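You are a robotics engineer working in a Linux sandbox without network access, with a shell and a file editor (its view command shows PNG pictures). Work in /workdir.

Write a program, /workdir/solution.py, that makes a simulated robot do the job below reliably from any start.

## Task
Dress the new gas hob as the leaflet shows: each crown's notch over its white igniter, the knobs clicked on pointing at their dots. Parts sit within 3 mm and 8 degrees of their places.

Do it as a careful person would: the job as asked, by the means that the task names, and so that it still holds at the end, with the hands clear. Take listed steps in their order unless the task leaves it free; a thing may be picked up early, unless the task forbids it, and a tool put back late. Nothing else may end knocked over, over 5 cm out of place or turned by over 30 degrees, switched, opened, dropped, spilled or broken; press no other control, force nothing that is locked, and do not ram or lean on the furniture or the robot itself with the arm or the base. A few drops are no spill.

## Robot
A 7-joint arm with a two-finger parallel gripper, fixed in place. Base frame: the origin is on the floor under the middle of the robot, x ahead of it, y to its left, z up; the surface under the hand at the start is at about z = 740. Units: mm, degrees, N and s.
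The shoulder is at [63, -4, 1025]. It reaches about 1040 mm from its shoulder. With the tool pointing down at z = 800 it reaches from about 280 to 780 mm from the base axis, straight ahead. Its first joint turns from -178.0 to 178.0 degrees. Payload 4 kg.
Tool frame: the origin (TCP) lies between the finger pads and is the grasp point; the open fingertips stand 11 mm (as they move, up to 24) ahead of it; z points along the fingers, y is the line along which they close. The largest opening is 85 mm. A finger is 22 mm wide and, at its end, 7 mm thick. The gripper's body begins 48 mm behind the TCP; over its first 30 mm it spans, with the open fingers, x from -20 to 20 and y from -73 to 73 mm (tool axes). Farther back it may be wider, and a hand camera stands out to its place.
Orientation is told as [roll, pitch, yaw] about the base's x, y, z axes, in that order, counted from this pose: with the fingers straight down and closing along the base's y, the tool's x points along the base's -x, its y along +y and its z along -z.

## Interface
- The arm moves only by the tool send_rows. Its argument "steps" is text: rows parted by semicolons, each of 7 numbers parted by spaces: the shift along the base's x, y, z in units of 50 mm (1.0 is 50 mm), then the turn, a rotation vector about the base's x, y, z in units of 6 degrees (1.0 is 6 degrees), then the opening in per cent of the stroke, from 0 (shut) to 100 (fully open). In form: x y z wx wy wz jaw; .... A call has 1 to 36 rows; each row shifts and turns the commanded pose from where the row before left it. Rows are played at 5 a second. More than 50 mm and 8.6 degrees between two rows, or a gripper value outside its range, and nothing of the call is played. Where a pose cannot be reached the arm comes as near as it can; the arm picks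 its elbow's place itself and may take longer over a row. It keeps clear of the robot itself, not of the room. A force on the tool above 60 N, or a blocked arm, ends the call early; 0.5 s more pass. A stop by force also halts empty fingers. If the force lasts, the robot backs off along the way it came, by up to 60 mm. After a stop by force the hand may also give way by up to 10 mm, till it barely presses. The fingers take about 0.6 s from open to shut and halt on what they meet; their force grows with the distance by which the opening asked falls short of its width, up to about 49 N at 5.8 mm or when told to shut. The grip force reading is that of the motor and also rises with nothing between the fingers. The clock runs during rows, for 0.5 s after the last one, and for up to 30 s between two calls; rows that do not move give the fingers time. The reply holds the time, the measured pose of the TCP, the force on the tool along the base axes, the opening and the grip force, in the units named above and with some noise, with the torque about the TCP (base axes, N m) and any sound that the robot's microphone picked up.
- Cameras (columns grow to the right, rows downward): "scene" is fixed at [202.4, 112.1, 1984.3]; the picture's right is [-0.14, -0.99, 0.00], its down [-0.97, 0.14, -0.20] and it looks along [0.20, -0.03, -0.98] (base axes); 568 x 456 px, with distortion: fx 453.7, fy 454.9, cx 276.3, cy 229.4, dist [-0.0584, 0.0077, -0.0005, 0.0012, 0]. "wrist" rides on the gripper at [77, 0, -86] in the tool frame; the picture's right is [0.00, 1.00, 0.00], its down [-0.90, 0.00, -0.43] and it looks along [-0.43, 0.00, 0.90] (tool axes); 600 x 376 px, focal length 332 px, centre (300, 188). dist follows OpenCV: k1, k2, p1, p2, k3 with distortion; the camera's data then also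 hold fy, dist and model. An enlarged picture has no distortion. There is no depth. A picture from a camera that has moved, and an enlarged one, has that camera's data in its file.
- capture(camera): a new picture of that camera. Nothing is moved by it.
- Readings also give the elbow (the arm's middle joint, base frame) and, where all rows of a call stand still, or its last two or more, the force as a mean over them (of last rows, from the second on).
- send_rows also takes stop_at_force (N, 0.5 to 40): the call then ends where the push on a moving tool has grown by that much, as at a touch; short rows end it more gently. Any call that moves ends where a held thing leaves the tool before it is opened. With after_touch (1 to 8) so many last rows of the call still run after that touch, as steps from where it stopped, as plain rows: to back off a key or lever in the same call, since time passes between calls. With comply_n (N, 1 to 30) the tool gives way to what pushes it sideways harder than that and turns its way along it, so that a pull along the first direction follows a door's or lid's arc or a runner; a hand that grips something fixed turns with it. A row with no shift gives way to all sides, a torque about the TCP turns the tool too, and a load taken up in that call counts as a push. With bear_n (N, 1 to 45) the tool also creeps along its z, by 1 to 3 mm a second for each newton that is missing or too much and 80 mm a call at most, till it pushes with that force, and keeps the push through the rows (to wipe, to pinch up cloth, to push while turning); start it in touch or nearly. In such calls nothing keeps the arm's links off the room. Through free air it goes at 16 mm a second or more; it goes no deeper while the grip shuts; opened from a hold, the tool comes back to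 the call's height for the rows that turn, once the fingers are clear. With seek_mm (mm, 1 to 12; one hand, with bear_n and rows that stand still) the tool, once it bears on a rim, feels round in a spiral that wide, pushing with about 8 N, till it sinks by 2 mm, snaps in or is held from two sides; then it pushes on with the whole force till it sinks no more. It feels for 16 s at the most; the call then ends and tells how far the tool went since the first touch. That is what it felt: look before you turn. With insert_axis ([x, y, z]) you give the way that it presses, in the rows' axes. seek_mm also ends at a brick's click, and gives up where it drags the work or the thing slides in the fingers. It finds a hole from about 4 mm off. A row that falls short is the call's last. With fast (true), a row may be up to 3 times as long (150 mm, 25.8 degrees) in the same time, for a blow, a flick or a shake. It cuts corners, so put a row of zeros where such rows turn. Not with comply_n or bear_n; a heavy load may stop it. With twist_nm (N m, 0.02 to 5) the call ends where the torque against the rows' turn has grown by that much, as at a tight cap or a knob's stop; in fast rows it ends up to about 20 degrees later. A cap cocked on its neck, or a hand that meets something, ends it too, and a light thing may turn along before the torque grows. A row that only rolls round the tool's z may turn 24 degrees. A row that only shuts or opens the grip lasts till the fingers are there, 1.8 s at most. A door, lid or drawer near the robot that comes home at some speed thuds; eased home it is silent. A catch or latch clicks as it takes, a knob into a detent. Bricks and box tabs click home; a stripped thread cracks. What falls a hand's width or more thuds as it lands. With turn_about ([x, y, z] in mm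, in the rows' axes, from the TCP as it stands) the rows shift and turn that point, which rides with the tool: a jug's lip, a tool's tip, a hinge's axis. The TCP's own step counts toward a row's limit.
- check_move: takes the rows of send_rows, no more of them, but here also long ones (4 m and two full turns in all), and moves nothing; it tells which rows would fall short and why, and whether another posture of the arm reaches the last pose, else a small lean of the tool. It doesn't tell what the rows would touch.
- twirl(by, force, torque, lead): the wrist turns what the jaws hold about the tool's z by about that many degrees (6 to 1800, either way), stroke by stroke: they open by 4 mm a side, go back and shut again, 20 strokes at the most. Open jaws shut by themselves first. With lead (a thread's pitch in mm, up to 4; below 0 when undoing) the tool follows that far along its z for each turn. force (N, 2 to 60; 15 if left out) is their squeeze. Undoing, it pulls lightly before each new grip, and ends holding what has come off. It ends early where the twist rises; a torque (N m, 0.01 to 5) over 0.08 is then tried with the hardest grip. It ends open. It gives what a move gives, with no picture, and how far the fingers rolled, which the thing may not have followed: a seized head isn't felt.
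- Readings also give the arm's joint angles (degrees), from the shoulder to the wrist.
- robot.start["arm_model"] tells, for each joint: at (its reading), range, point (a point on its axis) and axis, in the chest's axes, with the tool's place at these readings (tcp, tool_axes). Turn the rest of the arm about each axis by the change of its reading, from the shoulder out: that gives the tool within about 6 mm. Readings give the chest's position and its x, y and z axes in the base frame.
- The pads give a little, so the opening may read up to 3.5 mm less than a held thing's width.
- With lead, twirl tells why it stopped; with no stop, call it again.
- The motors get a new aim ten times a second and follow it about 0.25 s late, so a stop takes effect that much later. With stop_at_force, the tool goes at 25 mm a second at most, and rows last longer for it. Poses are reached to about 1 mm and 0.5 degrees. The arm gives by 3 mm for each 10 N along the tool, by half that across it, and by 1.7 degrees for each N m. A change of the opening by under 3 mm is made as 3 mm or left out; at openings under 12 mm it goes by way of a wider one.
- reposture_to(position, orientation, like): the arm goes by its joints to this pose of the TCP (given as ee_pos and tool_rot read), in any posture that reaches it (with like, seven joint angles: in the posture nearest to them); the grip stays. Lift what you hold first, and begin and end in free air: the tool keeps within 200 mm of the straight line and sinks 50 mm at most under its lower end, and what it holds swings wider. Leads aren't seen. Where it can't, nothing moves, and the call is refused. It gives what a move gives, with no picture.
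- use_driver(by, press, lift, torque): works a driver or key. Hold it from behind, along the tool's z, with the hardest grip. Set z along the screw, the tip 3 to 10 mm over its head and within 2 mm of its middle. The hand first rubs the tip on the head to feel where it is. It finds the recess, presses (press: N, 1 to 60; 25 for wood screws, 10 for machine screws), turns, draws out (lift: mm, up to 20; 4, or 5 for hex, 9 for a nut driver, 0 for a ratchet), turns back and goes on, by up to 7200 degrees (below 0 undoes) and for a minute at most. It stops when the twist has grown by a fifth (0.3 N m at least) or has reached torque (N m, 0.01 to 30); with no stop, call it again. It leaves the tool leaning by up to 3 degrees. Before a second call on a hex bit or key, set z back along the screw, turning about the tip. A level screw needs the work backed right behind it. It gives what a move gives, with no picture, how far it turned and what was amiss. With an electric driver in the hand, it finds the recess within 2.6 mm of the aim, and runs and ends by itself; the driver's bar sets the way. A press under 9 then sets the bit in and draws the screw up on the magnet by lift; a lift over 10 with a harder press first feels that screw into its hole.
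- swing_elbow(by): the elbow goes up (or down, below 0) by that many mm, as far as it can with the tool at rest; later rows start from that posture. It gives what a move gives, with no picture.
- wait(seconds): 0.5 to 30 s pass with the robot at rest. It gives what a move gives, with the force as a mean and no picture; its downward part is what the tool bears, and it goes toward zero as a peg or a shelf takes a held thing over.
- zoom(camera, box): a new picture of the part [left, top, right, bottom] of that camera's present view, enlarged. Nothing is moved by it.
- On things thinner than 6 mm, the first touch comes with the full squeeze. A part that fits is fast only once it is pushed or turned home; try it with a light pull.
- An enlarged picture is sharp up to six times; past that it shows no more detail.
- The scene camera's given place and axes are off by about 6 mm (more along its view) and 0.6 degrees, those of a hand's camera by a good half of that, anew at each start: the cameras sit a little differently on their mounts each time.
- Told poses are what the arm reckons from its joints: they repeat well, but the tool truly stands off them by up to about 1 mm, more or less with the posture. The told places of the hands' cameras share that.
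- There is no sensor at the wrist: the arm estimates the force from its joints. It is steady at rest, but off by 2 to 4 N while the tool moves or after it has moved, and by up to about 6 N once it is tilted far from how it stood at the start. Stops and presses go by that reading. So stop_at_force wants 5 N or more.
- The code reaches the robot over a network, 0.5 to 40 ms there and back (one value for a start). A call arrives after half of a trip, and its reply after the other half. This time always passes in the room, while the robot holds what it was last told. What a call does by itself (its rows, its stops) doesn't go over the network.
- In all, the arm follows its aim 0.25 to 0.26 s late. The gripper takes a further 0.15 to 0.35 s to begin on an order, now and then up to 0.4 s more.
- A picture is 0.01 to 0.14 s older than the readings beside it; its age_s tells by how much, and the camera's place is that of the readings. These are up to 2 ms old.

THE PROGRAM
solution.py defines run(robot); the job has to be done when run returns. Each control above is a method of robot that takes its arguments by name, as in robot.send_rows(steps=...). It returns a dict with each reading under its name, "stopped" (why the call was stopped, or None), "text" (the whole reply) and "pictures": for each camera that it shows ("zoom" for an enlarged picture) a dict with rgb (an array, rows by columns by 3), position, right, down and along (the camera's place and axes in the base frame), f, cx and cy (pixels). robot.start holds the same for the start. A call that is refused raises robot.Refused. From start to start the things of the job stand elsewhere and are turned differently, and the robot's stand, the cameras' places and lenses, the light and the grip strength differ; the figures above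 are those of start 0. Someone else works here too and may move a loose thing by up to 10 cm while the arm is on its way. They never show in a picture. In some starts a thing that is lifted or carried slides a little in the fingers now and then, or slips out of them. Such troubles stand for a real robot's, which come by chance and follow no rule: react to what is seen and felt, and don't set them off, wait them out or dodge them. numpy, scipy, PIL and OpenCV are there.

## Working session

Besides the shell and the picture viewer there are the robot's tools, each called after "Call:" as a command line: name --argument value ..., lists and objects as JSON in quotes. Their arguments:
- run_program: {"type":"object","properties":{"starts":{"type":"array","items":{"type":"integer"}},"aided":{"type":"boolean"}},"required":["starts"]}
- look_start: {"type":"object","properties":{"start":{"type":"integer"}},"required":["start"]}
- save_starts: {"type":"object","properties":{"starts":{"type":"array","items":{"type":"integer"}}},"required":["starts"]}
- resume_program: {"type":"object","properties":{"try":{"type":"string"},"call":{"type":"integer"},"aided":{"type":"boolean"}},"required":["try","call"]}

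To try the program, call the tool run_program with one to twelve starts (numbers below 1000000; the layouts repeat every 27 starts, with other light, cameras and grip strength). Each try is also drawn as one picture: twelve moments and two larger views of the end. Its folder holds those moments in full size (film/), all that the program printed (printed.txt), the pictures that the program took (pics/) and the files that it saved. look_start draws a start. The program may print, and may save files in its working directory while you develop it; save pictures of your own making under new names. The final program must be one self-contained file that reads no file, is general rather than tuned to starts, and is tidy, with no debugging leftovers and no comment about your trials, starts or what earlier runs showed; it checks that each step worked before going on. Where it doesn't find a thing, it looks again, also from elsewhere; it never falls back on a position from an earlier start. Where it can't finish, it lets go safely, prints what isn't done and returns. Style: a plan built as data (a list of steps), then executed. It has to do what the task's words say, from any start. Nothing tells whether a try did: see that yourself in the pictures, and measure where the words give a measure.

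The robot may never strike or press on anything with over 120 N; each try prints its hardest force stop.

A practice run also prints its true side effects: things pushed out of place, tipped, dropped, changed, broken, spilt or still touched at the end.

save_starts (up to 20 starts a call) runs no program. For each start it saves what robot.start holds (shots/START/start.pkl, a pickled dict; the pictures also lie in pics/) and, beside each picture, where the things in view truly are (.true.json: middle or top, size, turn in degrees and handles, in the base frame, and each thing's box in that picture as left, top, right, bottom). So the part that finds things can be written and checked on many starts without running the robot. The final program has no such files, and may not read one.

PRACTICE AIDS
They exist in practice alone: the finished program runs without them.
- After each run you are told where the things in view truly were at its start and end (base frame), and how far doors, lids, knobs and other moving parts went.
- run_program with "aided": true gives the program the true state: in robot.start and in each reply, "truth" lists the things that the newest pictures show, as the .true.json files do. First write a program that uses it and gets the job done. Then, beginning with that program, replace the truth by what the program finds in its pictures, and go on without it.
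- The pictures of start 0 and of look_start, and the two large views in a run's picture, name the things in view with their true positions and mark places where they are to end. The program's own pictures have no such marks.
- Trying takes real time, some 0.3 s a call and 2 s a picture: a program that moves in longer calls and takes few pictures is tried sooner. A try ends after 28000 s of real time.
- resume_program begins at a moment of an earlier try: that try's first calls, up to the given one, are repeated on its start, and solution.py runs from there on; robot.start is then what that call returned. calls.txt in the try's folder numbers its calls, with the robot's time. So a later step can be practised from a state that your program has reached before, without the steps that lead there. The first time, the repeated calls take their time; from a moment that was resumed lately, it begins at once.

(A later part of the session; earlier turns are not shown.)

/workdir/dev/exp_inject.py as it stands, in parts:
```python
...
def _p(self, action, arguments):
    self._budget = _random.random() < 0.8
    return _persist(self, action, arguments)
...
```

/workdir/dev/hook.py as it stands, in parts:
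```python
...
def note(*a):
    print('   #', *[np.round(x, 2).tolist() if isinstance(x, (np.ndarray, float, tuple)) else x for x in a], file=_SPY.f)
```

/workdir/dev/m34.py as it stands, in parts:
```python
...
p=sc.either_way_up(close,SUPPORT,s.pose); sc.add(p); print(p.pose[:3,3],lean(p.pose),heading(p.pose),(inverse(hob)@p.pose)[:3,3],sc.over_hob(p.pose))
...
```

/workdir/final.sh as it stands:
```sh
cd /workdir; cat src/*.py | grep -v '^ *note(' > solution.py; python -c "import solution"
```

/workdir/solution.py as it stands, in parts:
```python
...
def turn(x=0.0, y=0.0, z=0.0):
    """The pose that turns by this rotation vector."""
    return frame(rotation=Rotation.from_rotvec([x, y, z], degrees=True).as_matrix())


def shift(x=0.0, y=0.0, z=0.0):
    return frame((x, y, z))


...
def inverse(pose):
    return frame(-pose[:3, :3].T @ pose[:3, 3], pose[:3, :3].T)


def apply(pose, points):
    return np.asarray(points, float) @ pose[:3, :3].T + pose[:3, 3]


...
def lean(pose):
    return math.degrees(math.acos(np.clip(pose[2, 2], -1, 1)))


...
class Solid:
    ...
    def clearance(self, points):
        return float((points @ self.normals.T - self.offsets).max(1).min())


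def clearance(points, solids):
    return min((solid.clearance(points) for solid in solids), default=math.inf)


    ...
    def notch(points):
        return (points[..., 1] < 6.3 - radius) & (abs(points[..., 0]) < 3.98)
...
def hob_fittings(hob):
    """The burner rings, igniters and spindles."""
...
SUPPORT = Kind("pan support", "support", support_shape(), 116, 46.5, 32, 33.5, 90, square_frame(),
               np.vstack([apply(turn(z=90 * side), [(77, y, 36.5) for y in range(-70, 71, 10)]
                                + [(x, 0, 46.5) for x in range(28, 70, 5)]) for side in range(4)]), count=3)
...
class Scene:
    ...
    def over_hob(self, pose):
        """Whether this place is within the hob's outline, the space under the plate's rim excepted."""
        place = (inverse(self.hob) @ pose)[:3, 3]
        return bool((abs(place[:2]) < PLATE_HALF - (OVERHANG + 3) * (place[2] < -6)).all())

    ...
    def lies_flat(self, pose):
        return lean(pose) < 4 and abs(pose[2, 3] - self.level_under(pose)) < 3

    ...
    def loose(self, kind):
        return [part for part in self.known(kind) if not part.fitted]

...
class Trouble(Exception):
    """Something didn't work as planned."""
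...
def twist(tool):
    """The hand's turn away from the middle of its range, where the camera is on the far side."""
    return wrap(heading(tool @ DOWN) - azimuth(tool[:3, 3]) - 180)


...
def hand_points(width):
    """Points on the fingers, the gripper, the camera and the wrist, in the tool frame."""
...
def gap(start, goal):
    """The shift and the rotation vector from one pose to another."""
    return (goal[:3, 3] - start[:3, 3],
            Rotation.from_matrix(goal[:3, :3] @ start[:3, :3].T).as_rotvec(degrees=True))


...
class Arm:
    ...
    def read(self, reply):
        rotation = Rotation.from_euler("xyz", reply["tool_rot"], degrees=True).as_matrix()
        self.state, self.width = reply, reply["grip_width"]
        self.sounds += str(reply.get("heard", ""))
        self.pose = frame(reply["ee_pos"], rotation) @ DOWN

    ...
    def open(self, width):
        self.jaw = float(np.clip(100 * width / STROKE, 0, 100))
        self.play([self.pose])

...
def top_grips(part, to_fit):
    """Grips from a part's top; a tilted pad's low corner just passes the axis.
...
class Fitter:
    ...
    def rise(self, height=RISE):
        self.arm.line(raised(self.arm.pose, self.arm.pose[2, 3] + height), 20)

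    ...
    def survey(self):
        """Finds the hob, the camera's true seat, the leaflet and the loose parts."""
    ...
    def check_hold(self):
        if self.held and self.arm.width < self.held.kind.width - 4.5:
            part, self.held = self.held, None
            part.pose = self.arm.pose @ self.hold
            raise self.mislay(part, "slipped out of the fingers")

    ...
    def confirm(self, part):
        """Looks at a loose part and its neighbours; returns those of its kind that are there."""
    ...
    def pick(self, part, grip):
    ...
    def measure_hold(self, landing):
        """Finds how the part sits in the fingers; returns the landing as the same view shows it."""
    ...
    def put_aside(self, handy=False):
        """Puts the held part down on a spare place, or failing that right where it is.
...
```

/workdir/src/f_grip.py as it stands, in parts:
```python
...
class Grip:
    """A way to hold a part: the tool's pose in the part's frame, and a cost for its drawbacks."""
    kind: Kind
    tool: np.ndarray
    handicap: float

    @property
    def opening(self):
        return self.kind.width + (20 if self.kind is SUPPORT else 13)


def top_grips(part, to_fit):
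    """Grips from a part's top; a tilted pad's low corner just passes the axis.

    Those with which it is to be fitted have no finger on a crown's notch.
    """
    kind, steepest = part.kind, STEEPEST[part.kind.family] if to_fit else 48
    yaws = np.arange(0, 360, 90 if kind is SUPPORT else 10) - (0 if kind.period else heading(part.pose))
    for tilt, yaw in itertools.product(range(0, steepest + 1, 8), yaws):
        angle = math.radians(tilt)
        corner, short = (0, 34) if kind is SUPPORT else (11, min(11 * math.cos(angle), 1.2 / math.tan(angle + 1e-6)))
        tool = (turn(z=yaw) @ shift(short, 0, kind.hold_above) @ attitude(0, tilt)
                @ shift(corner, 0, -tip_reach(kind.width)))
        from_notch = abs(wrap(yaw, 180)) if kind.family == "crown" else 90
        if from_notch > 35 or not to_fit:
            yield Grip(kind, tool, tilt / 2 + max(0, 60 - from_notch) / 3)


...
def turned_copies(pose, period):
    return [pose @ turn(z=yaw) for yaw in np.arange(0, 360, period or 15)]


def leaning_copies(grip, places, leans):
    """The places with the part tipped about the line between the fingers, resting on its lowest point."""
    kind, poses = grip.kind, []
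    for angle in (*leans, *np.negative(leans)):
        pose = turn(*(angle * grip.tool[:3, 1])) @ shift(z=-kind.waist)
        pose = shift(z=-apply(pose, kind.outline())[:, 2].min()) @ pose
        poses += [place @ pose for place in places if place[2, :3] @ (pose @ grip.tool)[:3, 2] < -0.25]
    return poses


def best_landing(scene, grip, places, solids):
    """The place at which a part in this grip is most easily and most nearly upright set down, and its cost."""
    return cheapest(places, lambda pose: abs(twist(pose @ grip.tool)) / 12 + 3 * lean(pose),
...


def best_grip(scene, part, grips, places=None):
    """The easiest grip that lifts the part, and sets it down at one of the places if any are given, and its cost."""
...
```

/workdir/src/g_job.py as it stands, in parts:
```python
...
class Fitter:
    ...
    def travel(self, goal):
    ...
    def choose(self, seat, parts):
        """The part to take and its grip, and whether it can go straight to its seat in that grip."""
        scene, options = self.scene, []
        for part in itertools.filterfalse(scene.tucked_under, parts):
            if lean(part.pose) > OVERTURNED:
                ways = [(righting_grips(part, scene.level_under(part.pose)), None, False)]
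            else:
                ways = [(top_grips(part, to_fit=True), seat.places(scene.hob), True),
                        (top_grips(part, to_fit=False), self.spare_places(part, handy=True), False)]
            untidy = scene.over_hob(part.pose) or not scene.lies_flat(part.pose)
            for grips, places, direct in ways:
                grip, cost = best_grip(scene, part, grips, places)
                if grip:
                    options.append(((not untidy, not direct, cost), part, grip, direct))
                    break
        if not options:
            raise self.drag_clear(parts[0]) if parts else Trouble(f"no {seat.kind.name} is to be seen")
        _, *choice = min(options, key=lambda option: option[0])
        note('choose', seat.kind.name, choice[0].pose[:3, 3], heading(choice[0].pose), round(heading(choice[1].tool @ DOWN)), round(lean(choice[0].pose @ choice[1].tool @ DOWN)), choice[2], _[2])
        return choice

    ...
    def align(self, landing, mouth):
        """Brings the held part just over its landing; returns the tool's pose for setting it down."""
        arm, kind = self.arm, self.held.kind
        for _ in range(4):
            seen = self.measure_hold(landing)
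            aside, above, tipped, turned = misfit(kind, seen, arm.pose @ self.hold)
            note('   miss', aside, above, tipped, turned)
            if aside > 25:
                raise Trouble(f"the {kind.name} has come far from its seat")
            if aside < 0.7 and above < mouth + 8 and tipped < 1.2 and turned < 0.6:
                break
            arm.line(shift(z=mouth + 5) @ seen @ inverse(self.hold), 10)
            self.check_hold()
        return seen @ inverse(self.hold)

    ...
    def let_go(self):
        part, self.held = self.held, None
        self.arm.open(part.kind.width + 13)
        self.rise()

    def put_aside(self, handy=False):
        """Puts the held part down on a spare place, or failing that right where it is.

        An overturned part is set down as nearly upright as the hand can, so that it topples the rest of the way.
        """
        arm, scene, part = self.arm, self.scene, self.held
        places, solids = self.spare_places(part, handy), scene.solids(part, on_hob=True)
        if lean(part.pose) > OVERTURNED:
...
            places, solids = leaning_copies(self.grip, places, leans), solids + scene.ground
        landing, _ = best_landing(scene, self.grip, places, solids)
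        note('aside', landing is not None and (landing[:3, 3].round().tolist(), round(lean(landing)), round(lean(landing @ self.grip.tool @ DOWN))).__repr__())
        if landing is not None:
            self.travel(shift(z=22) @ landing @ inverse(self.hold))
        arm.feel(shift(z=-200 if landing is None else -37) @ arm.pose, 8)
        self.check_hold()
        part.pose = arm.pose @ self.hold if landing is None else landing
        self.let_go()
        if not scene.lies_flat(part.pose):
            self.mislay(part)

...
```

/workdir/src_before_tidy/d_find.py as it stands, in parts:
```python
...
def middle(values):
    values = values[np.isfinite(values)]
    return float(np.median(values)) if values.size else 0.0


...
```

```bash
cd /workdir; python3 - <<'E'
def sub(p,*pairs):
    s=open(p).read()
    for old,new in pairs:
        assert s.count(old)==1,(p,old,s.count(old))
        s=s.replace(old,new)
    open(p,'w').write(s)
sub('src/f_grip.py',
 ("    handicap: float\n\n","    handicap: float = 0.0\n\n"),
 ("        return self.kind.width + (20 if self.kind is SUPPORT else 13)\n","        return self.kind.width + 13\n"))
sub('src/g_job.py',
 ('''        """The part to take and its grip, and whether it can go straight to its seat in that grip."""
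        scene, options = self.scene, []
''','''        """The part to take and its grip, and whether it can go straight to its seat in that grip.

        Parts that have fallen on the hob or on something else come first, as they may be in the way.
        """
        scene, options = self.scene, []
        parts = [part for part in parts if scene.over_hob(part.pose) or not scene.lies_flat(part.pose)] or parts
'''),
 ("            untidy = scene.over_hob(part.pose) or not scene.lies_flat(part.pose)\n",""),
 ("((not untidy, not direct, cost), part","((not direct, cost), part"),
 (", choice[2], _[2])",", choice[2], _[1])"),
 ('''            if aside > 25:
                raise Trouble(f"the {kind.name} has come far from its seat")
''','''            if aside > 25 or lean(self.hold @ self.grip.tool) > 20:
                raise Trouble(f"the {kind.name} has shifted too far in the fingers")
'''),
 ("        self.arm.open(part.kind.width + 13)\n","        self.arm.open(self.grip.opening)\n"),
 ('''        arm, scene, part = self.arm, self.scene, self.held
        places, solids = self.spare''','''        arm, scene, part, grip = self.arm, self.scene, self.held, Grip(self.held.kind, inverse(self.hold))
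        places, solids = self.spare'''),
 ("leaning_copies(self.grip, places, leans)","leaning_copies(grip, places, leans)"),
 ("best_landing(scene, self.grip, places, solids)","best_landing(scene, grip, places, solids)"),
 ("self.travel(shift(z=22) @ landing @ inverse(self.hold))","self.travel(shift(z=22) @ landing @ grip.tool)"))
E
cd dev; python3 m34.py | sed -n 2,12p; cd ..
sed -e 's/_random.random() < 0.8/(2 if arguments and arguments[0].kind is SUPPORT else _random.random() < 0.35)/' dev/exp_inject.py > dev/exp_inject2.py; tail -5 dev/exp_inject2.py
cat src/*.py dev/hook.py dev/exp_inject2.py > solution.py; python3 -c "import solution"
```

```text
[362.78 545.66 777.  ] 19.795257885223876 -36.58739056001297 [-98.68 151.91  -7.06] False
[(array([231.8 , 526.84, 784.08]), 1), (array([362.78, 545.66, 777.  ]), 0.9154294593266885)]
inf
87 20 gr 19.2 75 room 19.2 post False False inf 29.6
174 20 gr 36.5 76 room 36.5 post False False inf 29.6
-99 20 gr 25.6 83 room 8.9 post False False inf 29.6
-7 20 gr 28.0 85 room 0.7 post True True inf 29.6
86 25 gr 17.8 72 room 17.8 post False False inf 21.0
175 27 gr 37.1 76 room 36.7 post False False inf 21.0
-99 17 gr 27.1 87 room 8.2 post False False inf 21.0
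-7 14 gr 29.4 90 room 0.3 post True True inf 21.0
_persist = Fitter.persist
def _p(self, action, arguments):
    self._budget = (2 if arguments and arguments[0].kind is SUPPORT else _random.random() < 0.35)
    return _persist(self, action, arguments)
Fitter.persist = _p
```

Call:
run_program --starts '[1108,111,113,2245,116,119]' --aided true

```text
start 1108: the program ran to its end; ended at 1522 s after 831 calls; force stops 0; side effects: none; picture: runs/038_start1108/film.png
truly, at the start (base frame, mm): large burner crown middle [568.0, 142.0, 749.0], turned 44.0 degrees; small burner crown middle [679.0, 142.0, 749.0], turned -57.0 degrees; medium burner crown middle [505.0, 67.0, 749.0], turned -55.0 degrees; large burner cap middle [628.0, -99.0, 747.0], turned -97.0 degrees; small burner cap middle [545.0, -4.0, 747.0], turned -102.0 degrees; medium burner cap middle [698.0, -31.0, 747.0], turned -48.0 degrees; brass knob bezel middle [486.0, 549.0, 744.0], turned -44.0 degrees; brass knob bezel middle [520.0, 439.0, 744.0], turned -48.0 degrees; brass knob bezel middle [584.0, 403.0, 744.0], turned -29.0 degrees; pan support middle [19.0, 667.0, 763.0], turned -47.0 degrees; pan support middle [155.0, 804.0, 763.0], turned -45.0 degrees; pan support middle [387.0, 728.0, 763.0], turned 91.0 degrees; hob knob middle [669.0, 323.0, 752.0], turned 153.0 degrees; hob knob middle [779.0, 247.0, 752.0], turned -89.0 degrees; hob knob middle [755.0, 173.0, 752.0], turned -144.0 degrees; gas hob middle [326.0, 368.0, 772.0], turned -45.0 degrees
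truly, at the end (base frame, mm): large burner crown middle [232.0, 527.0, 794.0], turned -45.0 degrees; medium burner crown middle [484.0, 274.0, 794.0], turned -46.0 degrees; large burner cap middle [232.0, 528.0, 805.0], turned -27.0 degrees; small burner cap middle [358.0, 401.0, 805.0], turned -57.0 degrees; medium burner cap middle [484.0, 275.0, 805.0], turned -87.0 degrees; brass knob bezel middle [194.0, 357.0, 788.0], turned -58.0 degrees; brass knob bezel middle [315.0, 237.0, 788.0], turned -49.0 degrees; brass knob bezel middle [255.0, 297.0, 788.0], turned 27.0 degrees; pan support middle [232.0, 527.0, 807.0], turned 135.0 degrees; pan support middle [484.0, 275.0, 807.0], turned -135.0 degrees; pan support middle [358.0, 401.0, 807.0], turned 45.0 degrees; hob knob middle [254.0, 297.0, 805.0], turned -45.0 degrees; hob knob middle [315.0, 237.0, 805.0], turned -45.0 degrees; hob knob middle [194.0, 357.0, 805.0], turned -45.0 degrees; gas hob middle [325.0, 368.0, 772.0], turned -45.0 degrees
the medium crown slipped out of the fingers; trying again
the large cap slipped out of the fingers; trying again
the medium cap slipped out of the fingers; trying again
the bezel slipped out of the fingers; trying again
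the bezel slipped out of the fingers; trying again
the knob slipped out of the fingers; trying again
the pan support slipped out of the fingers; trying again
the pan support slipped out of the fingers; trying again
the pan support slipped out of the fingers; trying again
the pan support slipped out of the fingers; trying again
the pan support slipped out of the fingers; trying again
The hob is dressed.

start 111: the program ran to its end; ended at 1501 s after 832 calls; force stops 0; side effects: none; picture: runs/038_start111/film.png
truly, at the start (base frame, mm): large burner crown middle [362.0, -351.0, 749.0], turned -94.0 degrees; small burner crown middle [492.0, -376.0, 749.0], turned -41.0 degrees; medium burner crown middle [284.0, -476.0, 749.0], turned -2.0 degrees; large burner cap middle [529.0, -509.0, 747.0], turned -16.0 degrees; small burner cap middle [351.0, -601.0, 747.0], turned -134.0 degrees; medium burner cap middle [404.0, -508.0, 747.0], turned 43.0 degrees; brass knob bezel middle [671.0, 6.0, 744.0], turned -82.0 degrees; brass knob bezel middle [664.0, -64.0, 744.0], turned -81.0 degrees; brass knob bezel middle [668.0, -430.0, 744.0], turned 161.0 degrees; pan support middle [375.0, 427.0, 763.0], turned -163.0 degrees; pan support middle [658.0, 435.0, 763.0], turned -138.0 degrees; pan support middle [693.0, 207.0, 763.0], turned 85.0 degrees; hob knob middle [676.0, -174.0, 752.0], turned -83.0 degrees; hob knob middle [693.0, -310.0, 752.0], turned -67.0 degrees; hob knob middle [670.0, -526.0, 752.0], turned -19.0 degrees; gas hob middle [440.0, -20.0, 772.0], turned -90.0 degrees
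truly, at the end (base frame, mm): large burner crown middle [485.0, 158.0, 794.0], turned -89.0 degrees; small burner crown middle [486.0, -20.0, 794.0], turned -90.0 degrees; medium burner crown middle [486.0, -198.0, 794.0], turned -90.0 degrees; large burner cap middle [484.0, 158.0, 805.0], turned 76.0 degrees; small burner cap middle [486.0, -20.0, 805.0], turned -147.0 degrees; medium burner cap middle [486.0, -199.0, 805.0], turned 73.0 degrees; brass knob bezel middle [341.0, 65.0, 788.0], turned -95.0 degrees; brass knob bezel middle [340.0, -20.0, 788.0], turned -81.0 degrees; brass knob bezel middle [340.0, -106.0, 788.0], turned -153.0 degrees; pan support middle [486.0, -198.0, 807.0], turned -180.0 degrees; pan support middle [487.0, -21.0, 807.0], turned 0.0 degrees; pan support middle [486.0, 158.0, 807.0], turned 90.0 degrees; hob knob middle [340.0, 65.0, 805.0], turned -90.0 degrees; hob knob middle [340.0, -20.0, 805.0], turned -91.0 degrees; hob knob middle [340.0, -105.0, 805.0], turned -89.0 degrees; gas hob middle [441.0, -20.0, 772.0], turned -90.0 degrees
the small crown slipped out of the fingers; trying again
the small cap slipped out of the fingers; trying again
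the bezel slipped out of the fingers; trying again
the knob slipped out of the fingers; trying again
the knob slipped out of the fingers; trying again
the pan support slipped out of the fingers; trying again
the pan support slipped out of the fingers; trying again
the pan support slipped out of the fingers; trying again
the pan support slipped out of the fingers; trying again
the pan support slipped out of the fingers; trying again
The hob is dressed.

start 113: the program ran to its end; ended at 1443 s after 800 calls; force stops 0; side effects: none; picture: runs/038_start113/film.png
truly, at the start (base frame, mm): large burner crown middle [443.0, -366.0, 749.0], turned -42.0 degrees; small burner crown middle [567.0, -374.0, 749.0], turned 85.0 degrees; medium burner crown middle [343.0, -324.0, 749.0], turned 75.0 degrees; large burner cap middle [330.0, -484.0, 747.0], turned -20.0 degrees; small burner cap middle [658.0, -491.0, 747.0], turned -3.0 degrees; medium burner cap middle [455.0, -468.0, 747.0], turned 142.0 degrees; brass knob bezel middle [688.0, 50.0, 744.0], turned -4.0 degrees; brass knob bezel middle [709.0, -49.0, 744.0], turned -104.0 degrees; brass knob bezel middle [638.0, -220.0, 744.0], turned -180.0 degrees; pan support middle [393.0, 473.0, 763.0], turned -38.0 degrees; pan support middle [672.0, 461.0, 763.0], turned -146.0 degrees; pan support middle [735.0, 209.0, 763.0], turned -90.0 degrees; hob knob middle [654.0, -139.0, 752.0], turned -92.0 degrees; hob knob middle [638.0, -293.0, 752.0], turned 71.0 degrees; hob knob middle [774.0, -491.0, 752.0], turned 21.0 degrees; gas hob middle [441.0, 30.0, 772.0], turned -90.0 degrees
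truly, at the end (base frame, mm): large burner crown middle [486.0, 208.0, 794.0], turned -90.0 degrees; medium burner crown middle [487.0, -148.0, 794.0], turned -89.0 degrees; large burner cap middle [485.0, 208.0, 805.0], turned 73.0 degrees; small burner cap middle [486.0, 30.0, 805.0], turned 27.0 degrees; medium burner cap middle [486.0, -148.0, 805.0], turned 173.0 degrees; brass knob bezel middle [341.0, 115.0, 788.0], turned 8.0 degrees; brass knob bezel middle [340.0, -55.0, 788.0], turned 23.0 degrees; brass knob bezel middle [341.0, 30.0, 788.0], turned -150.0 degrees; pan support middle [487.0, 207.0, 807.0], turned 0.0 degrees; pan support middle [487.0, 29.0, 807.0], turned 90.0 degrees; pan support middle [487.0, -148.0, 807.0], turned -90.0 degrees; hob knob middle [340.0, 115.0, 805.0], turned -91.0 degrees; hob knob middle [340.0, 30.0, 805.0], turned -90.0 degrees; hob knob middle [340.0, -55.0, 805.0], turned -90.0 degrees; gas hob middle [441.0, 30.0, 772.0], turned -90.0 degrees
the large crown slipped out of the fingers; trying again
the bezel wasn't between the fingers; trying again
the bezel slipped out of the fingers; trying again
the knob slipped out of the fingers; trying again
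the knob slipped out of the fingers; trying again
the pan support slipped out of the fingers; trying again
the pan support slipped out of the fingers; trying again
the pan support slipped out of the fingers; trying again
the pan support slipped out of the fingers; trying again
the pan support slipped out of the fingers; trying again
the pan support slipped out of the fingers; trying again
The hob is dressed.

start 2245: the program ran to its end; ended at 1559 s after 826 calls; force stops 0; side effects: none; picture: runs/038_start2245/film.png
truly, at the start (base frame, mm): large burner crown middle [117.0, -505.0, 749.0], turned 129.0 degrees; small burner crown middle [149.0, -596.0, 749.0], turned 95.0 degrees; medium burner crown middle [-4.0, -427.0, 749.0], turned 109.0 degrees; large burner cap middle [16.0, -542.0, 747.0], turned 139.0 degrees; small burner cap middle [-70.0, -494.0, 747.0], turned -15.0 degrees; medium burner cap middle [52.0, -674.0, 747.0], turned 47.0 degrees; brass knob bezel middle [493.0, -510.0, 744.0], turned -140.0 degrees; brass knob bezel middle [523.0, -411.0, 744.0], turned -34.0 degrees; brass knob bezel middle [427.0, -467.0, 744.0], turned -34.0 degrees; pan support middle [630.0, 104.0, 763.0], turned 36.0 degrees; pan support middle [865.0, -64.0, 763.0], turned -30.0 degrees; pan support middle [756.0, -368.0, 763.0], turned 151.0 degrees; hob knob middle [353.0, -570.0, 752.0], turned -174.0 degrees; hob knob middle [313.0, -623.0, 752.0], turned 66.0 degrees; hob knob middle [192.0, -692.0, 752.0], turned 34.0 degrees; gas hob middle [368.0, -255.0, 772.0], turned -135.0 degrees
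truly, at the end (base frame, mm): large burner crown middle [527.0, -162.0, 794.0], turned -135.0 degrees; medium burner crown middle [274.0, -413.0, 794.0], turned -134.0 degrees; large burner cap middle [526.0, -162.0, 805.0], turned -146.0 degrees; small burner cap middle [401.0, -287.0, 805.0], turned -120.0 degrees; medium burner cap middle [274.0, -413.0, 805.0], turned 62.0 degrees; brass knob bezel middle [237.0, -244.0, 788.0], turned -95.0 degrees; brass knob bezel middle [357.0, -124.0, 788.0], turned -21.0 degrees; brass knob bezel middle [297.0, -184.0, 788.0], turned -19.0 degrees; pan support middle [526.0, -161.0, 807.0], turned -45.0 degrees; pan support middle [275.0, -414.0, 807.0], turned -45.0 degrees; pan support middle [401.0, -288.0, 807.0], turned 135.0 degrees; hob knob middle [297.0, -184.0, 805.0], turned -136.0 degrees; hob knob middle [357.0, -124.0, 805.0], turned -135.0 degrees; hob knob middle [237.0, -244.0, 805.0], turned -135.0 degrees; gas hob middle [368.0, -255.0, 772.0], turned -135.0 degrees
the medium crown slipped out of the fingers; trying again
the small cap slipped out of the fingers; trying again
the small cap is no longer where it was; trying again
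the knob slipped out of the fingers; trying again
the pan support slipped out of the fingers; trying again
the pan support slipped out of the fingers; trying again
the pan support slipped out of the fingers; trying again
the pan support slipped out of the fingers; trying again
the pan support slipped out of the fingers; trying again
the pan support slipped out of the fingers; trying again
The hob is dressed.

start 116: the program ran to its end; ended at 1674 s after 880 calls; force stops 0; side effects: none; picture: runs/038_start116/film.png
truly, at the start (base frame, mm): large burner crown middle [522.0, -326.0, 749.0], turned 77.0 degrees; small burner crown middle [612.0, -366.0, 749.0], turned 58.0 degrees; medium burner crown middle [380.0, -317.0, 749.0], turned 63.0 degrees; large burner cap middle [576.0, -487.0, 747.0], turned -17.0 degrees; small burner cap middle [779.0, -485.0, 747.0], turned -16.0 degrees; medium burner cap middle [391.0, -416.0, 747.0], turned -178.0 degrees; brass knob bezel middle [708.0, 58.0, 744.0], turned -144.0 degrees; brass knob bezel middle [696.0, -24.0, 744.0], turned -90.0 degrees; brass knob bezel middle [680.0, -117.0, 744.0], turned -108.0 degrees; pan support middle [435.0, 487.0, 763.0], turned 107.0 degrees; pan support middle [690.0, 448.0, 763.0], turned 177.0 degrees; pan support middle [833.0, 233.0, 763.0], turned -90.0 degrees; hob knob middle [671.0, -195.0, 752.0], turned 97.0 degrees; hob knob middle [685.0, -260.0, 752.0], turned -14.0 degrees; hob knob middle [679.0, -388.0, 752.0], turned -98.0 degrees
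truly, at the end (base frame, mm): large burner crown middle [537.0, 208.0, 794.0], turned -89.0 degrees; medium burner crown middle [537.0, -148.0, 794.0], turned -90.0 degrees; large burner cap middle [537.0, 207.0, 805.0], turned -11.0 degrees; small burner cap middle [536.0, 30.0, 805.0], turned 74.0 degrees; medium burner cap middle [537.0, -148.0, 805.0], turned -56.0 degrees; brass knob bezel middle [391.0, 30.0, 788.0], turned -143.0 degrees; brass knob bezel middle [390.0, 115.0, 788.0], turned -75.0 degrees; brass knob bezel middle [391.0, -55.0, 788.0], turned 176.0 degrees; pan support middle [537.0, 208.0, 807.0], turned 180.0 degrees; pan support middle [537.0, 30.0, 807.0], turned -180.0 degrees; pan support middle [537.0, -149.0, 807.0], turned -90.0 degrees; hob knob middle [390.0, -55.0, 805.0], turned -90.0 degrees; hob knob middle [390.0, 30.0, 805.0], turned -89.0 degrees; hob knob middle [390.0, 115.0, 805.0], turned -88.0 degrees; gas hob middle [491.0, 30.0, 772.0], turned -90.0 degrees
the large crown wasn't between the fingers; trying again
the small crown slipped out of the fingers; trying again
the medium crown slipped out of the fingers; trying again
the large cap slipped out of the fingers; trying again
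the medium cap slipped out of the fingers; trying again
the knob slipped out of the fingers; trying again
the knob slipped out of the fingers; trying again
the pan support slipped out of the fingers; trying again
the pan support slipped out of the fingers; trying again
the pan support slipped out of the fingers; trying again
the pan support slipped out of the fingers; trying again
the pan support slipped out of the fingers; trying again
the pan support slipped out of the fingers; trying again
The hob is dressed.

start 119: the program ran to its end; ended at 1779 s after 924 calls; force stops 0; side effects: none; picture: runs/038_start119/film.png
truly, at the start (base frame, mm): large burner crown middle [443.0, -316.0, 749.0], turned -85.0 degrees; small burner crown middle [563.0, -341.0, 749.0], turned -179.0 degrees; medium burner crown middle [332.0, -305.0, 749.0], turned 143.0 degrees; large burner cap middle [575.0, -448.0, 747.0], turned -145.0 degrees; small burner cap middle [400.0, -398.0, 747.0], turned 144.0 degrees; medium burner cap middle [360.0, -519.0, 747.0], turned 21.0 degrees; brass knob bezel middle [683.0, 60.0, 744.0], turned -82.0 degrees; brass knob bezel middle [686.0, -19.0, 744.0], turned -115.0 degrees; brass knob bezel middle [697.0, -123.0, 744.0], turned 136.0 degrees; pan support middle [466.0, 456.0, 763.0], turned -20.0 degrees; pan support middle [766.0, 449.0, 763.0], turned 40.0 degrees; pan support middle [770.0, 204.0, 763.0], turned 12.0 degrees; hob knob middle [716.0, -238.0, 752.0], turned -166.0 degrees; hob knob middle [631.0, -359.0, 752.0], turned -57.0 degrees; hob knob middle [687.0, -526.0, 752.0], turned 139.0 degrees; gas hob middle [491.0, 30.0, 772.0], turned -90.0 degrees
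truly, at the end (base frame, mm): large burner crown middle [537.0, 208.0, 794.0], turned -91.0 degrees; medium burner crown middle [537.0, -149.0, 794.0], turned -89.0 degrees; large burner cap middle [536.0, 209.0, 805.0], turned -144.0 degrees; small burner cap middle [536.0, 30.0, 805.0], turned -156.0 degrees; medium burner cap middle [537.0, -149.0, 805.0], turned 106.0 degrees; brass knob bezel middle [390.0, 30.0, 788.0], turned -81.0 degrees; brass knob bezel middle [390.0, 115.0, 788.0], turned -50.0 degrees; brass knob bezel middle [390.0, -56.0, 788.0], turned 51.0 degrees; pan support middle [536.0, 208.0, 807.0], turned 0.0 degrees; pan support middle [537.0, -149.0, 807.0], turned 0.0 degrees; pan support middle [535.0, 30.0, 807.0], turned 0.0 degrees; hob knob middle [390.0, 115.0, 805.0], turned -90.0 degrees; hob knob middle [390.0, 30.0, 805.0], turned -90.0 degrees; hob knob middle [390.0, -55.0, 805.0], turned -90.0 degrees; gas hob middle [490.0, 30.0, 772.0], turned -90.0 degrees
the large cap slipped out of the fingers; trying again
the medium cap slipped out of the fingers; trying again
the bezel slipped out of the fingers; trying again
the knob slipped out of the fingers; trying again
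the knob slipped out of the fingers; trying again
the pan support slipped out of the fingers; trying again
the pan support slipped out of the fingers; trying again
the pan support slipped out of the fingers; trying again
the pan support slipped out of the fingers; trying again
the pan support slipped out of the fingers; trying again
the pan support slipped out of the fingers; trying again
The hob is dressed.
```

```bash
cd /workdir; cp dev/final_v032.py solution.py; cd dev; cat > m35.py <<'E'
src=open('m34.py').read().split("for g in top_grips")[0]
exec(src)
g=[g for g in top_grips(p,True) if abs(twist(p.pose@g.tool))<20][2]
tool=p.pose@g.tool; H=hand_points(g.opening)
names=['fitting']*len(hob_fittings(hob))+['base','body','leaflet']+[q.kind.name for q in sc.parts if q is not p for _ in q.kind.solids(q.pose)]
for n,s in zip(names,around):
    hand=apply(tool,H); d=(hand@s.normals.T-s.offsets).max(1)
    if d.min()<15: print(n,round(d.min(),1),H[d.argmin()],apply(inverse(hob),hand[d.argmin()]))
for dx in (-8,-4,4,8,14):
    t=p.pose@shift(*(dx*np.r_[g.tool[:2,3]/np.linalg.norm(g.tool[:2,3]),0]))@g.tool
    print(dx,round(clearance(apply(t,H),around),1))
E
python3 m35.py | tail -12
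```

```text
[([231.0, 526.0, 807.0], -45.0, 0), ([155.0, 804.0, 763.0], -45.0, 0), ([370.0, 548.0, 799.0], 55.0, 20)]
[362.78 545.66 777.  ] 19.795257885223876 -36.58739056001297 [-98.68 151.91  -7.06] False
[(array([231.8 , 526.84, 784.08]), 1), (array([362.78, 545.66, 777.  ]), 0.9154294593266885)]
inf
pan support -0.5 [ -5.5 -10.   24.1] [-97.64 123.62  36.04]
pan support -0.5 [ -5.5 -10.   24.1] [-97.64 123.62  36.04]
-8 -2.3
-4 -1.5
4 0.6
8 1.7
14 3.3
```

```bash
cd /workdir; python3 - <<'E'
def sub(p,*pairs):
    s=open(p).read()
    for old,new in pairs:
        assert s.count(old)==1,(p,old,s.count(old))
        s=s.replace(old,new)
    open(p,'w').write(s)
sub('src/f_grip.py',
 ('''    Those with which it is to be fitted have no finger on a crown's notch.
''','''    Those with which it is to be fitted have no finger on a crown's notch, and are near a pan support's middle.
'''),
 ('''    for tilt, yaw in itertools.product(range(0, steepest + 1, 8), yaws):
''','''    outward = (0, 20) if kind is SUPPORT and not to_fit else (0,)
    for tilt, yaw, out in itertools.product(range(0, steepest + 1, 8), yaws, outward):
'''),
 ("shift(short, 0, kind.hold_above)","shift(short + out, 0, kind.hold_above)"),
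 ("tilt / 2 + max(0, 60 - from_notch) / 3)","tilt / 2 + 3 * out + max(0, 60 - from_notch) / 3)"))
E
cd dev; cat >> m35.py <<'E'
g,c=best_grip(sc,p,top_grips(p,False),turned_copies(shift(156,805,740)@turn(z=45),90)); print('fallback',c,g and g.handicap)
E
python3 m35.py | tail -1; cd ..
cat > dev/exp_out.py <<'E'

def _exp(robot):
    f = Fitter(robot); f.survey(); S = f.scene
    for part in list(S.loose(SUPPORT)):
        try:
            part = f.confirm(part)[0]
            grip, _ = best_grip(S, part, [g for g in top_grips(part, False) if g.handicap >= 60])
            f.pick(part, grip); f.rise(40); f.check_hold()
            f.measure_hold(part.pose); note('SAG', lean(f.hold @ grip.tool))
            f.hold = inverse(grip.tool)
            f.put_aside()
            before = part.pose
            part = f.confirm(part)[0]; note('DOWN', gap(before, part.pose))
        except Trouble as t:
            note('TROUBLE', t); f.held = None; f.rise(40)
_run = _exp
E
cat src/*.py dev/hook.py dev/exp_out.py > solution.py; python3 -c "import solution"
```

```text
fallback 115.87222331909214 68.0
```

Call:
run_program --starts '[1108,113]' --aided true

```text
start 1108: the program ran to its end; ended at 107 s after 62 calls; force stops 0; side effects: none; picture: runs/039_start1108/film.png
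truly, at the start (base frame, mm): large burner crown middle [568.0, 142.0, 749.0], turned 44.0 degrees; small burner crown middle [679.0, 142.0, 749.0], turned -57.0 degrees; medium burner crown middle [505.0, 67.0, 749.0], turned -55.0 degrees; large burner cap middle [628.0, -99.0, 747.0], turned -97.0 degrees; small burner cap middle [545.0, -4.0, 747.0], turned -102.0 degrees; medium burner cap middle [698.0, -31.0, 747.0], turned -48.0 degrees; brass knob bezel middle [486.0, 549.0, 744.0], turned -44.0 degrees; brass knob bezel middle [520.0, 439.0, 744.0], turned -48.0 degrees; brass knob bezel middle [584.0, 403.0, 744.0], turned -29.0 degrees; pan support middle [19.0, 667.0, 763.0], turned -47.0 degrees; pan support middle [155.0, 804.0, 763.0], turned -45.0 degrees; pan support middle [387.0, 728.0, 763.0], turned 91.0 degrees; hob knob middle [669.0, 323.0, 752.0], turned 153.0 degrees; hob knob middle [779.0, 247.0, 752.0], turned -89.0 degrees; hob knob middle [755.0, 173.0, 752.0], turned -144.0 degrees; gas hob middle [326.0, 368.0, 772.0], turned -45.0 degrees
truly, at the end (base frame, mm): large burner crown middle [568.0, 142.0, 749.0], turned 44.0 degrees; small burner crown middle [679.0, 142.0, 749.0], turned -57.0 degrees; medium burner crown middle [505.0, 67.0, 749.0], turned -55.0 degrees; large burner cap middle [628.0, -99.0, 747.0], turned -97.0 degrees; small burner cap middle [545.0, -4.0, 747.0], turned -102.0 degrees; medium burner cap middle [698.0, -31.0, 747.0], turned -48.0 degrees; brass knob bezel middle [486.0, 549.0, 744.0], turned -44.0 degrees; brass knob bezel middle [520.0, 439.0, 744.0], turned -48.0 degrees; brass knob bezel middle [584.0, 403.0, 744.0], turned -29.0 degrees; pan support middle [35.0, 662.0, 763.0],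 turned -39.0 degrees; pan support middle [149.0, 798.0, 763.0], turned -43.0 degrees; pan support middle [389.0, 729.0, 763.0], turned 91.0 degrees; hob knob middle [669.0, 323.0, 752.0], turned 153.0 degrees; hob knob middle [779.0, 247.0, 752.0], turned -89.0 degrees; hob knob middle [755.0, 173.0, 752.0], turned -144.0 degrees; gas hob middle [326.0, 368.0, 772.0], turned -45.0 degrees

start 113: the program ran to its end; ended at 123 s after 74 calls; force stops 0; side effects: none; picture: runs/039_start113/film.png
truly, at the start (base frame, mm): large burner crown middle [443.0, -366.0, 749.0], turned -42.0 degrees; small burner crown middle [567.0, -374.0, 749.0], turned 85.0 degrees; medium burner crown middle [343.0, -324.0, 749.0], turned 75.0 degrees; large burner cap middle [330.0, -484.0, 747.0], turned -20.0 degrees; small burner cap middle [658.0, -491.0, 747.0], turned -3.0 degrees; medium burner cap middle [455.0, -468.0, 747.0], turned 142.0 degrees; brass knob bezel middle [688.0, 50.0, 744.0], turned -4.0 degrees; brass knob bezel middle [709.0, -49.0, 744.0], turned -104.0 degrees; brass knob bezel middle [638.0, -220.0, 744.0], turned -180.0 degrees; pan support middle [393.0, 473.0, 763.0], turned -38.0 degrees; pan support middle [672.0, 461.0, 763.0], turned -146.0 degrees; pan support middle [735.0, 209.0, 763.0], turned -90.0 degrees; hob knob middle [654.0, -139.0, 752.0], turned -92.0 degrees; hob knob middle [638.0, -293.0, 752.0], turned 71.0 degrees; hob knob middle [774.0, -491.0, 752.0], turned 21.0 degrees; gas hob middle [441.0, 30.0, 772.0], turned -90.0 degrees
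truly, at the end (base frame, mm): large burner crown middle [443.0, -366.0, 749.0], turned -42.0 degrees; small burner crown middle [567.0, -374.0, 749.0], turned 85.0 degrees; medium burner crown middle [343.0, -324.0, 749.0], turned 75.0 degrees; large burner cap middle [330.0, -484.0, 747.0], turned -20.0 degrees; small burner cap middle [658.0, -491.0, 747.0], turned -3.0 degrees; medium burner cap middle [455.0, -468.0, 747.0], turned 142.0 degrees; brass knob bezel middle [688.0, 50.0, 744.0], turned -4.0 degrees; brass knob bezel middle [709.0, -49.0, 744.0], turned -104.0 degrees; brass knob bezel middle [638.0, -220.0, 744.0], turned -180.0 degrees; pan support middle [392.0, 474.0, 763.0], turned -38.0 degrees; pan support middle [674.0, 463.0, 763.0], turned -146.0 degrees; pan support middle [735.0, 210.0, 763.0], turned -90.0 degrees; hob knob middle [654.0, -139.0, 752.0], turned -92.0 degrees; hob knob middle [638.0, -293.0, 752.0], turned 71.0 degrees; hob knob middle [774.0, -491.0, 752.0], turned 21.0 degrees; gas hob middle [441.0, 30.0, 772.0], turned -90.0 degrees
```

```bash
cd /workdir; grep -h -E "SAG|DOWN|TROUBLE|gripped|aside| hold " runs/039_*/trace.txt | cut -c1-160; sh final.sh; md5sum solution.py; awk 'length>120' solution.py; grep -n -i -E "note\(|truth|_LOG|pickle|open\(['\"]" solution.py; python3 -m pyflakes solution.py 2>&1 | head; diff dev/final_v032.py solution.py
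```

```text
   # gripped 6.8 [[-0.2, -0.39, -0.19], [-0.0, -0.14, -0.18]]
   # TROUBLE the pan support slipped out of the fingers
   # gripped 6.8 [[0.69, 0.11, 0.75], [0.06, 0.06, -0.02]]
   # TROUBLE the pan support slipped out of the fingers
   # gripped 6.8 [[0.02, -0.52, -0.25], [0.4, 0.11, -0.16]]
   #    hold [[0.54, -0.25, -0.17], [-0.03, -0.28, 0.11]] 0.84
   # SAG 0.41
   # aside ([388.0, 729.0, 740.0], 0, 16)
   # DOWN [[2.19, 0.58, -0.25], [-0.0, 0.0, -0.23]]
   # gripped 6.7 [[0.42, 0.24, 0.64], [-0.19, 0.11, 0.03]]
   #    hold [[0.05, -0.22, -0.06], [-0.06, -0.08, -0.14]] 0.89
   # SAG 0.27
   # aside ([672.0, 461.0, 740.0], 0, 8)
   # DOWN [[2.1, 2.08, -0.07], [-0.0, 0.0, -0.11]]
   # gripped 6.7 [[-0.17, -0.31, -0.34], [-0.16, 0.12, 0.13]]
   #    hold [[-0.24, -0.3, -0.47], [-0.02, -0.09, -0.11]] 0.84
   # SAG 0.18
   # aside ([393.0, 474.0, 740.0], 0, 0)
   # DOWN [[-0.76, 0.05, -0.15], [0.0, 0.0, 0.23]]
   # gripped 6.7 [[-0.5, 0.58, -0.09], [-0.0, 0.2, -0.03]]
   #    hold [[-0.02, -0.01, 0.12], [-0.04, -0.02, 0.03]] 0.8
   # SAG 0.19
   # aside ([734.0, 210.0, 740.0], 0, 0)
   # DOWN [[1.17, 0.38, -0.01], [-0.0, 0.0, -0.08]]
e3b8e3f8e0732f2bb91da6fd94c97499  solution.py
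python3.13: No module named pyflakes
435,436c435,436
<     def outline(self):
<         """Points that enclose the part."""
---
>     def outline(self, tight=False):
>         """Points that enclose the part; a tight outline leaves out the hollow under its rim."""
440c440,441
<         return np.vstack([ring(self.radius, z, 16) for z in (0, self.height)] + [[0, 0, 0]])
---
>         bottom = 2 * self.waist - self.height if tight else 0
>         return np.vstack([ring(self.radius, z, 16) for z in (bottom, self.height)] + [[0, 0, 0]])
719a721
>         self.balked = []        # tool poses that the arm has failed to reach
853,856c855,858
<         outline, things = apply(part.pose, part.kind.outline()), self.solids(on_hob=True)
<         return (clearance(outline, [self.tub, self.ground[1]]) > -(4 + part.kind.height / 5)
<                 and clearance(outline, things + self.ground) < 8
<                 and clearance(apply(part.pose, part.kind.core()), things) > -3)
---
>         kind, things = part.kind, self.solids(on_hob=True)
>         sunk = -clearance(apply(part.pose, kind.outline(tight=True)), [self.tub, self.ground[1]])
>         return (sunk < 4 + kind.height / 5 and clearance(apply(part.pose, kind.outline()), things + self.ground) < 8
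>                 and clearance(apply(part.pose, kind.core()), things) > -3)
936c938,939
<     if not 12 < bend < 114 - spare / 2 or abs(roll) > 100 or abs(swing) > 150:
---
>     spin = wrap(spin + roll + twist(tool)) - roll - twist(tool)     # the turn that the last joint really has to make
>     if not (-150 < swing < 108 and 12 < bend < 114 - spare / 2 and abs(roll) < 100 and abs(spin) < 168 - spare):
1093c1096
<     handicap: float
---
>     handicap: float = 0.0
1097c1100
<         return self.kind.width + (20 if self.kind is SUPPORT else 13)
---
>         return self.kind.width + 13
1103c1106
<     Those with which it is to be fitted have no finger on a crown's notch.
---
>     Those with which it is to be fitted have no finger on a crown's notch, and are near a pan support's middle.
1107c1110,1111
<     for tilt, yaw in itertools.product(range(0, steepest + 1, 8), yaws):
---
>     outward = (0, 20) if kind is SUPPORT and not to_fit else (0,)
>     for tilt, yaw, out in itertools.product(range(0, steepest + 1, 8), yaws, outward):
1110c1114
<         tool = (turn(z=yaw) @ shift(short, 0, kind.hold_above) @ attitude(0, tilt)
---
>         tool = (turn(z=yaw) @ shift(short + out, 0, kind.hold_above) @ attitude(0, tilt)
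1114c1118
<             yield Grip(kind, tool, tilt / 2 + max(0, 60 - from_notch) / 3)
---
>             yield Grip(kind, tool, tilt / 2 + 3 * out + max(0, 60 - from_notch) / 3)
1129c1133,1139
< def strain(tool, opening, solids, least_room=1):
---
> def balks(scene, tool):
>     """Whether the arm has already failed to reach much the same pose."""
>     gaps = (gap(tool, other) for other in (scene.balked if scene else []))
>     return any(np.linalg.norm(move) < 110 and np.linalg.norm(spin) < 35 for move, spin in gaps)
> 
> 
> def strain(scene, tool, opening, solids, least_room=1):
1132c1142
<     if joints is None or lifted is None:
---
>     if joints is None or lifted is None or balks(scene, tool):
1165c1175
< def best_landing(grip, places, solids):
---
> def best_landing(scene, grip, places, solids):
1168c1178
<                     lambda pose: strain(pose @ grip.tool, grip.opening, solids))
---
>                     lambda pose: strain(scene, pose @ grip.tool, grip.opening, solids))
1186,1187c1196,1199
<         lifting = strain(tool, grip.opening, around, 1 if scene.lies_flat(part.pose) else 3)
<         return lifting + (best_landing(grip, places, landing)[1] if places is not None and lifting < math.inf else 0)
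---
>         lifting = strain(scene, tool, grip.opening, around, 1 if scene.lies_flat(part.pose) else 3)
>         if places is None or lifting == math.inf:
>             return lifting
>         return lifting + best_landing(scene, grip, places, landing)[1]
1209c1221
<                        lambda hold: hold[0] + abs(twist(hold[1])) / 12, lambda hold: strain(*hold[1:], solids))
---
>                        lambda hold: hold[0] + abs(twist(hold[1])) / 12, lambda hold: strain(scene, *hold[1:], solids))
1256c1268
< def viewpoint(point, distance, solids, twists=(0, 30, -30, 60, -60), tilts=(25, 33, 41, 49, 57, 15)):
---
> def viewpoint(scene, point, distance, twists=(0, 30, -30, 60, -60), tilts=(25, 33, 41, 49, 57, 15)):
1257a1270
>     solids = scene.solids() if scene else []
1260c1273
<         if posture(tool, 6) is not None and clearance(apply(tool, hand_points(STROKE)), solids) > 25:
---
>         if posture(tool, 6) and not balks(scene, tool) and clearance(apply(tool, hand_points(STROKE)), solids) > 25:
1312a1326,1327
>         if stopped == FELL_SHORT and self.scene:
>             self.scene.balked.append(goal)
1321c1336
<         tool = viewpoint(point, distance, self.scene.solids() if self.scene else [], **choices)
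---
>         tool = viewpoint(self.scene, point, distance, **choices)
1483c1498,1501
<         """The part to take and its grip, and whether it can go straight to its seat in that grip."""
---
>         """The part to take and its grip, and whether it can go straight to its seat in that grip.
> 
>         Parts that have fallen on the hob or on something else come first, as they may be in the way.
>         """
1484a1503
>         parts = [part for part in parts if scene.over_hob(part.pose) or not scene.lies_flat(part.pose)] or parts
1491d1509
<             untidy = scene.over_hob(part.pose) or not scene.lies_flat(part.pose)
1495c1513
<                     options.append(((not untidy, not direct, cost), part, grip, direct))
---
>                     options.append(((not direct, cost), part, grip, direct))
1589,1590c1607,1608
<             if aside > 25:
<                 raise Trouble(f"the {kind.name} has come far from its seat")
---
>             if aside > 25 or lean(self.hold @ self.grip.tool) > 20:
>                 raise Trouble(f"the {kind.name} has shifted too far in the fingers")
1600c1618
<         landing, _ = best_landing(self.grip, seat.places(scene.hob), scene.solids(self.held, on_hob=True))
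---
>         landing, _ = best_landing(scene, self.grip, seat.places(scene.hob), scene.solids(self.held, on_hob=True))
1619c1637
<         self.arm.open(part.kind.width + 13)
---
>         self.arm.open(self.grip.opening)
1627c1645
<         arm, scene, part = self.arm, self.scene, self.held
---
>         arm, scene, part, grip = self.arm, self.scene, self.held, Grip(self.held.kind, inverse(self.hold))
1630,1632c1648,1650
<             leans = (0, 15, 30, 90, 180) if part.kind is KNOB else (30, 40, 48, 54, 60, 66, 72, 180)
<             places, solids = leaning_copies(self.grip, places, leans), solids + scene.ground
<         landing, _ = best_landing(self.grip, places, solids)
---
>             leans = (0, 15, 30, 90, 180) if part.kind is KNOB else (30, 40, 48, 54, 60, 66, 72, 155, 180)
>             places, solids = leaning_copies(grip, places, leans), solids + scene.ground
>         landing, _ = best_landing(scene, grip, places, solids)
1634c1652
<             self.travel(shift(z=22) @ landing @ inverse(self.hold))
---
>             self.travel(shift(z=22) @ landing @ grip.tool)
```

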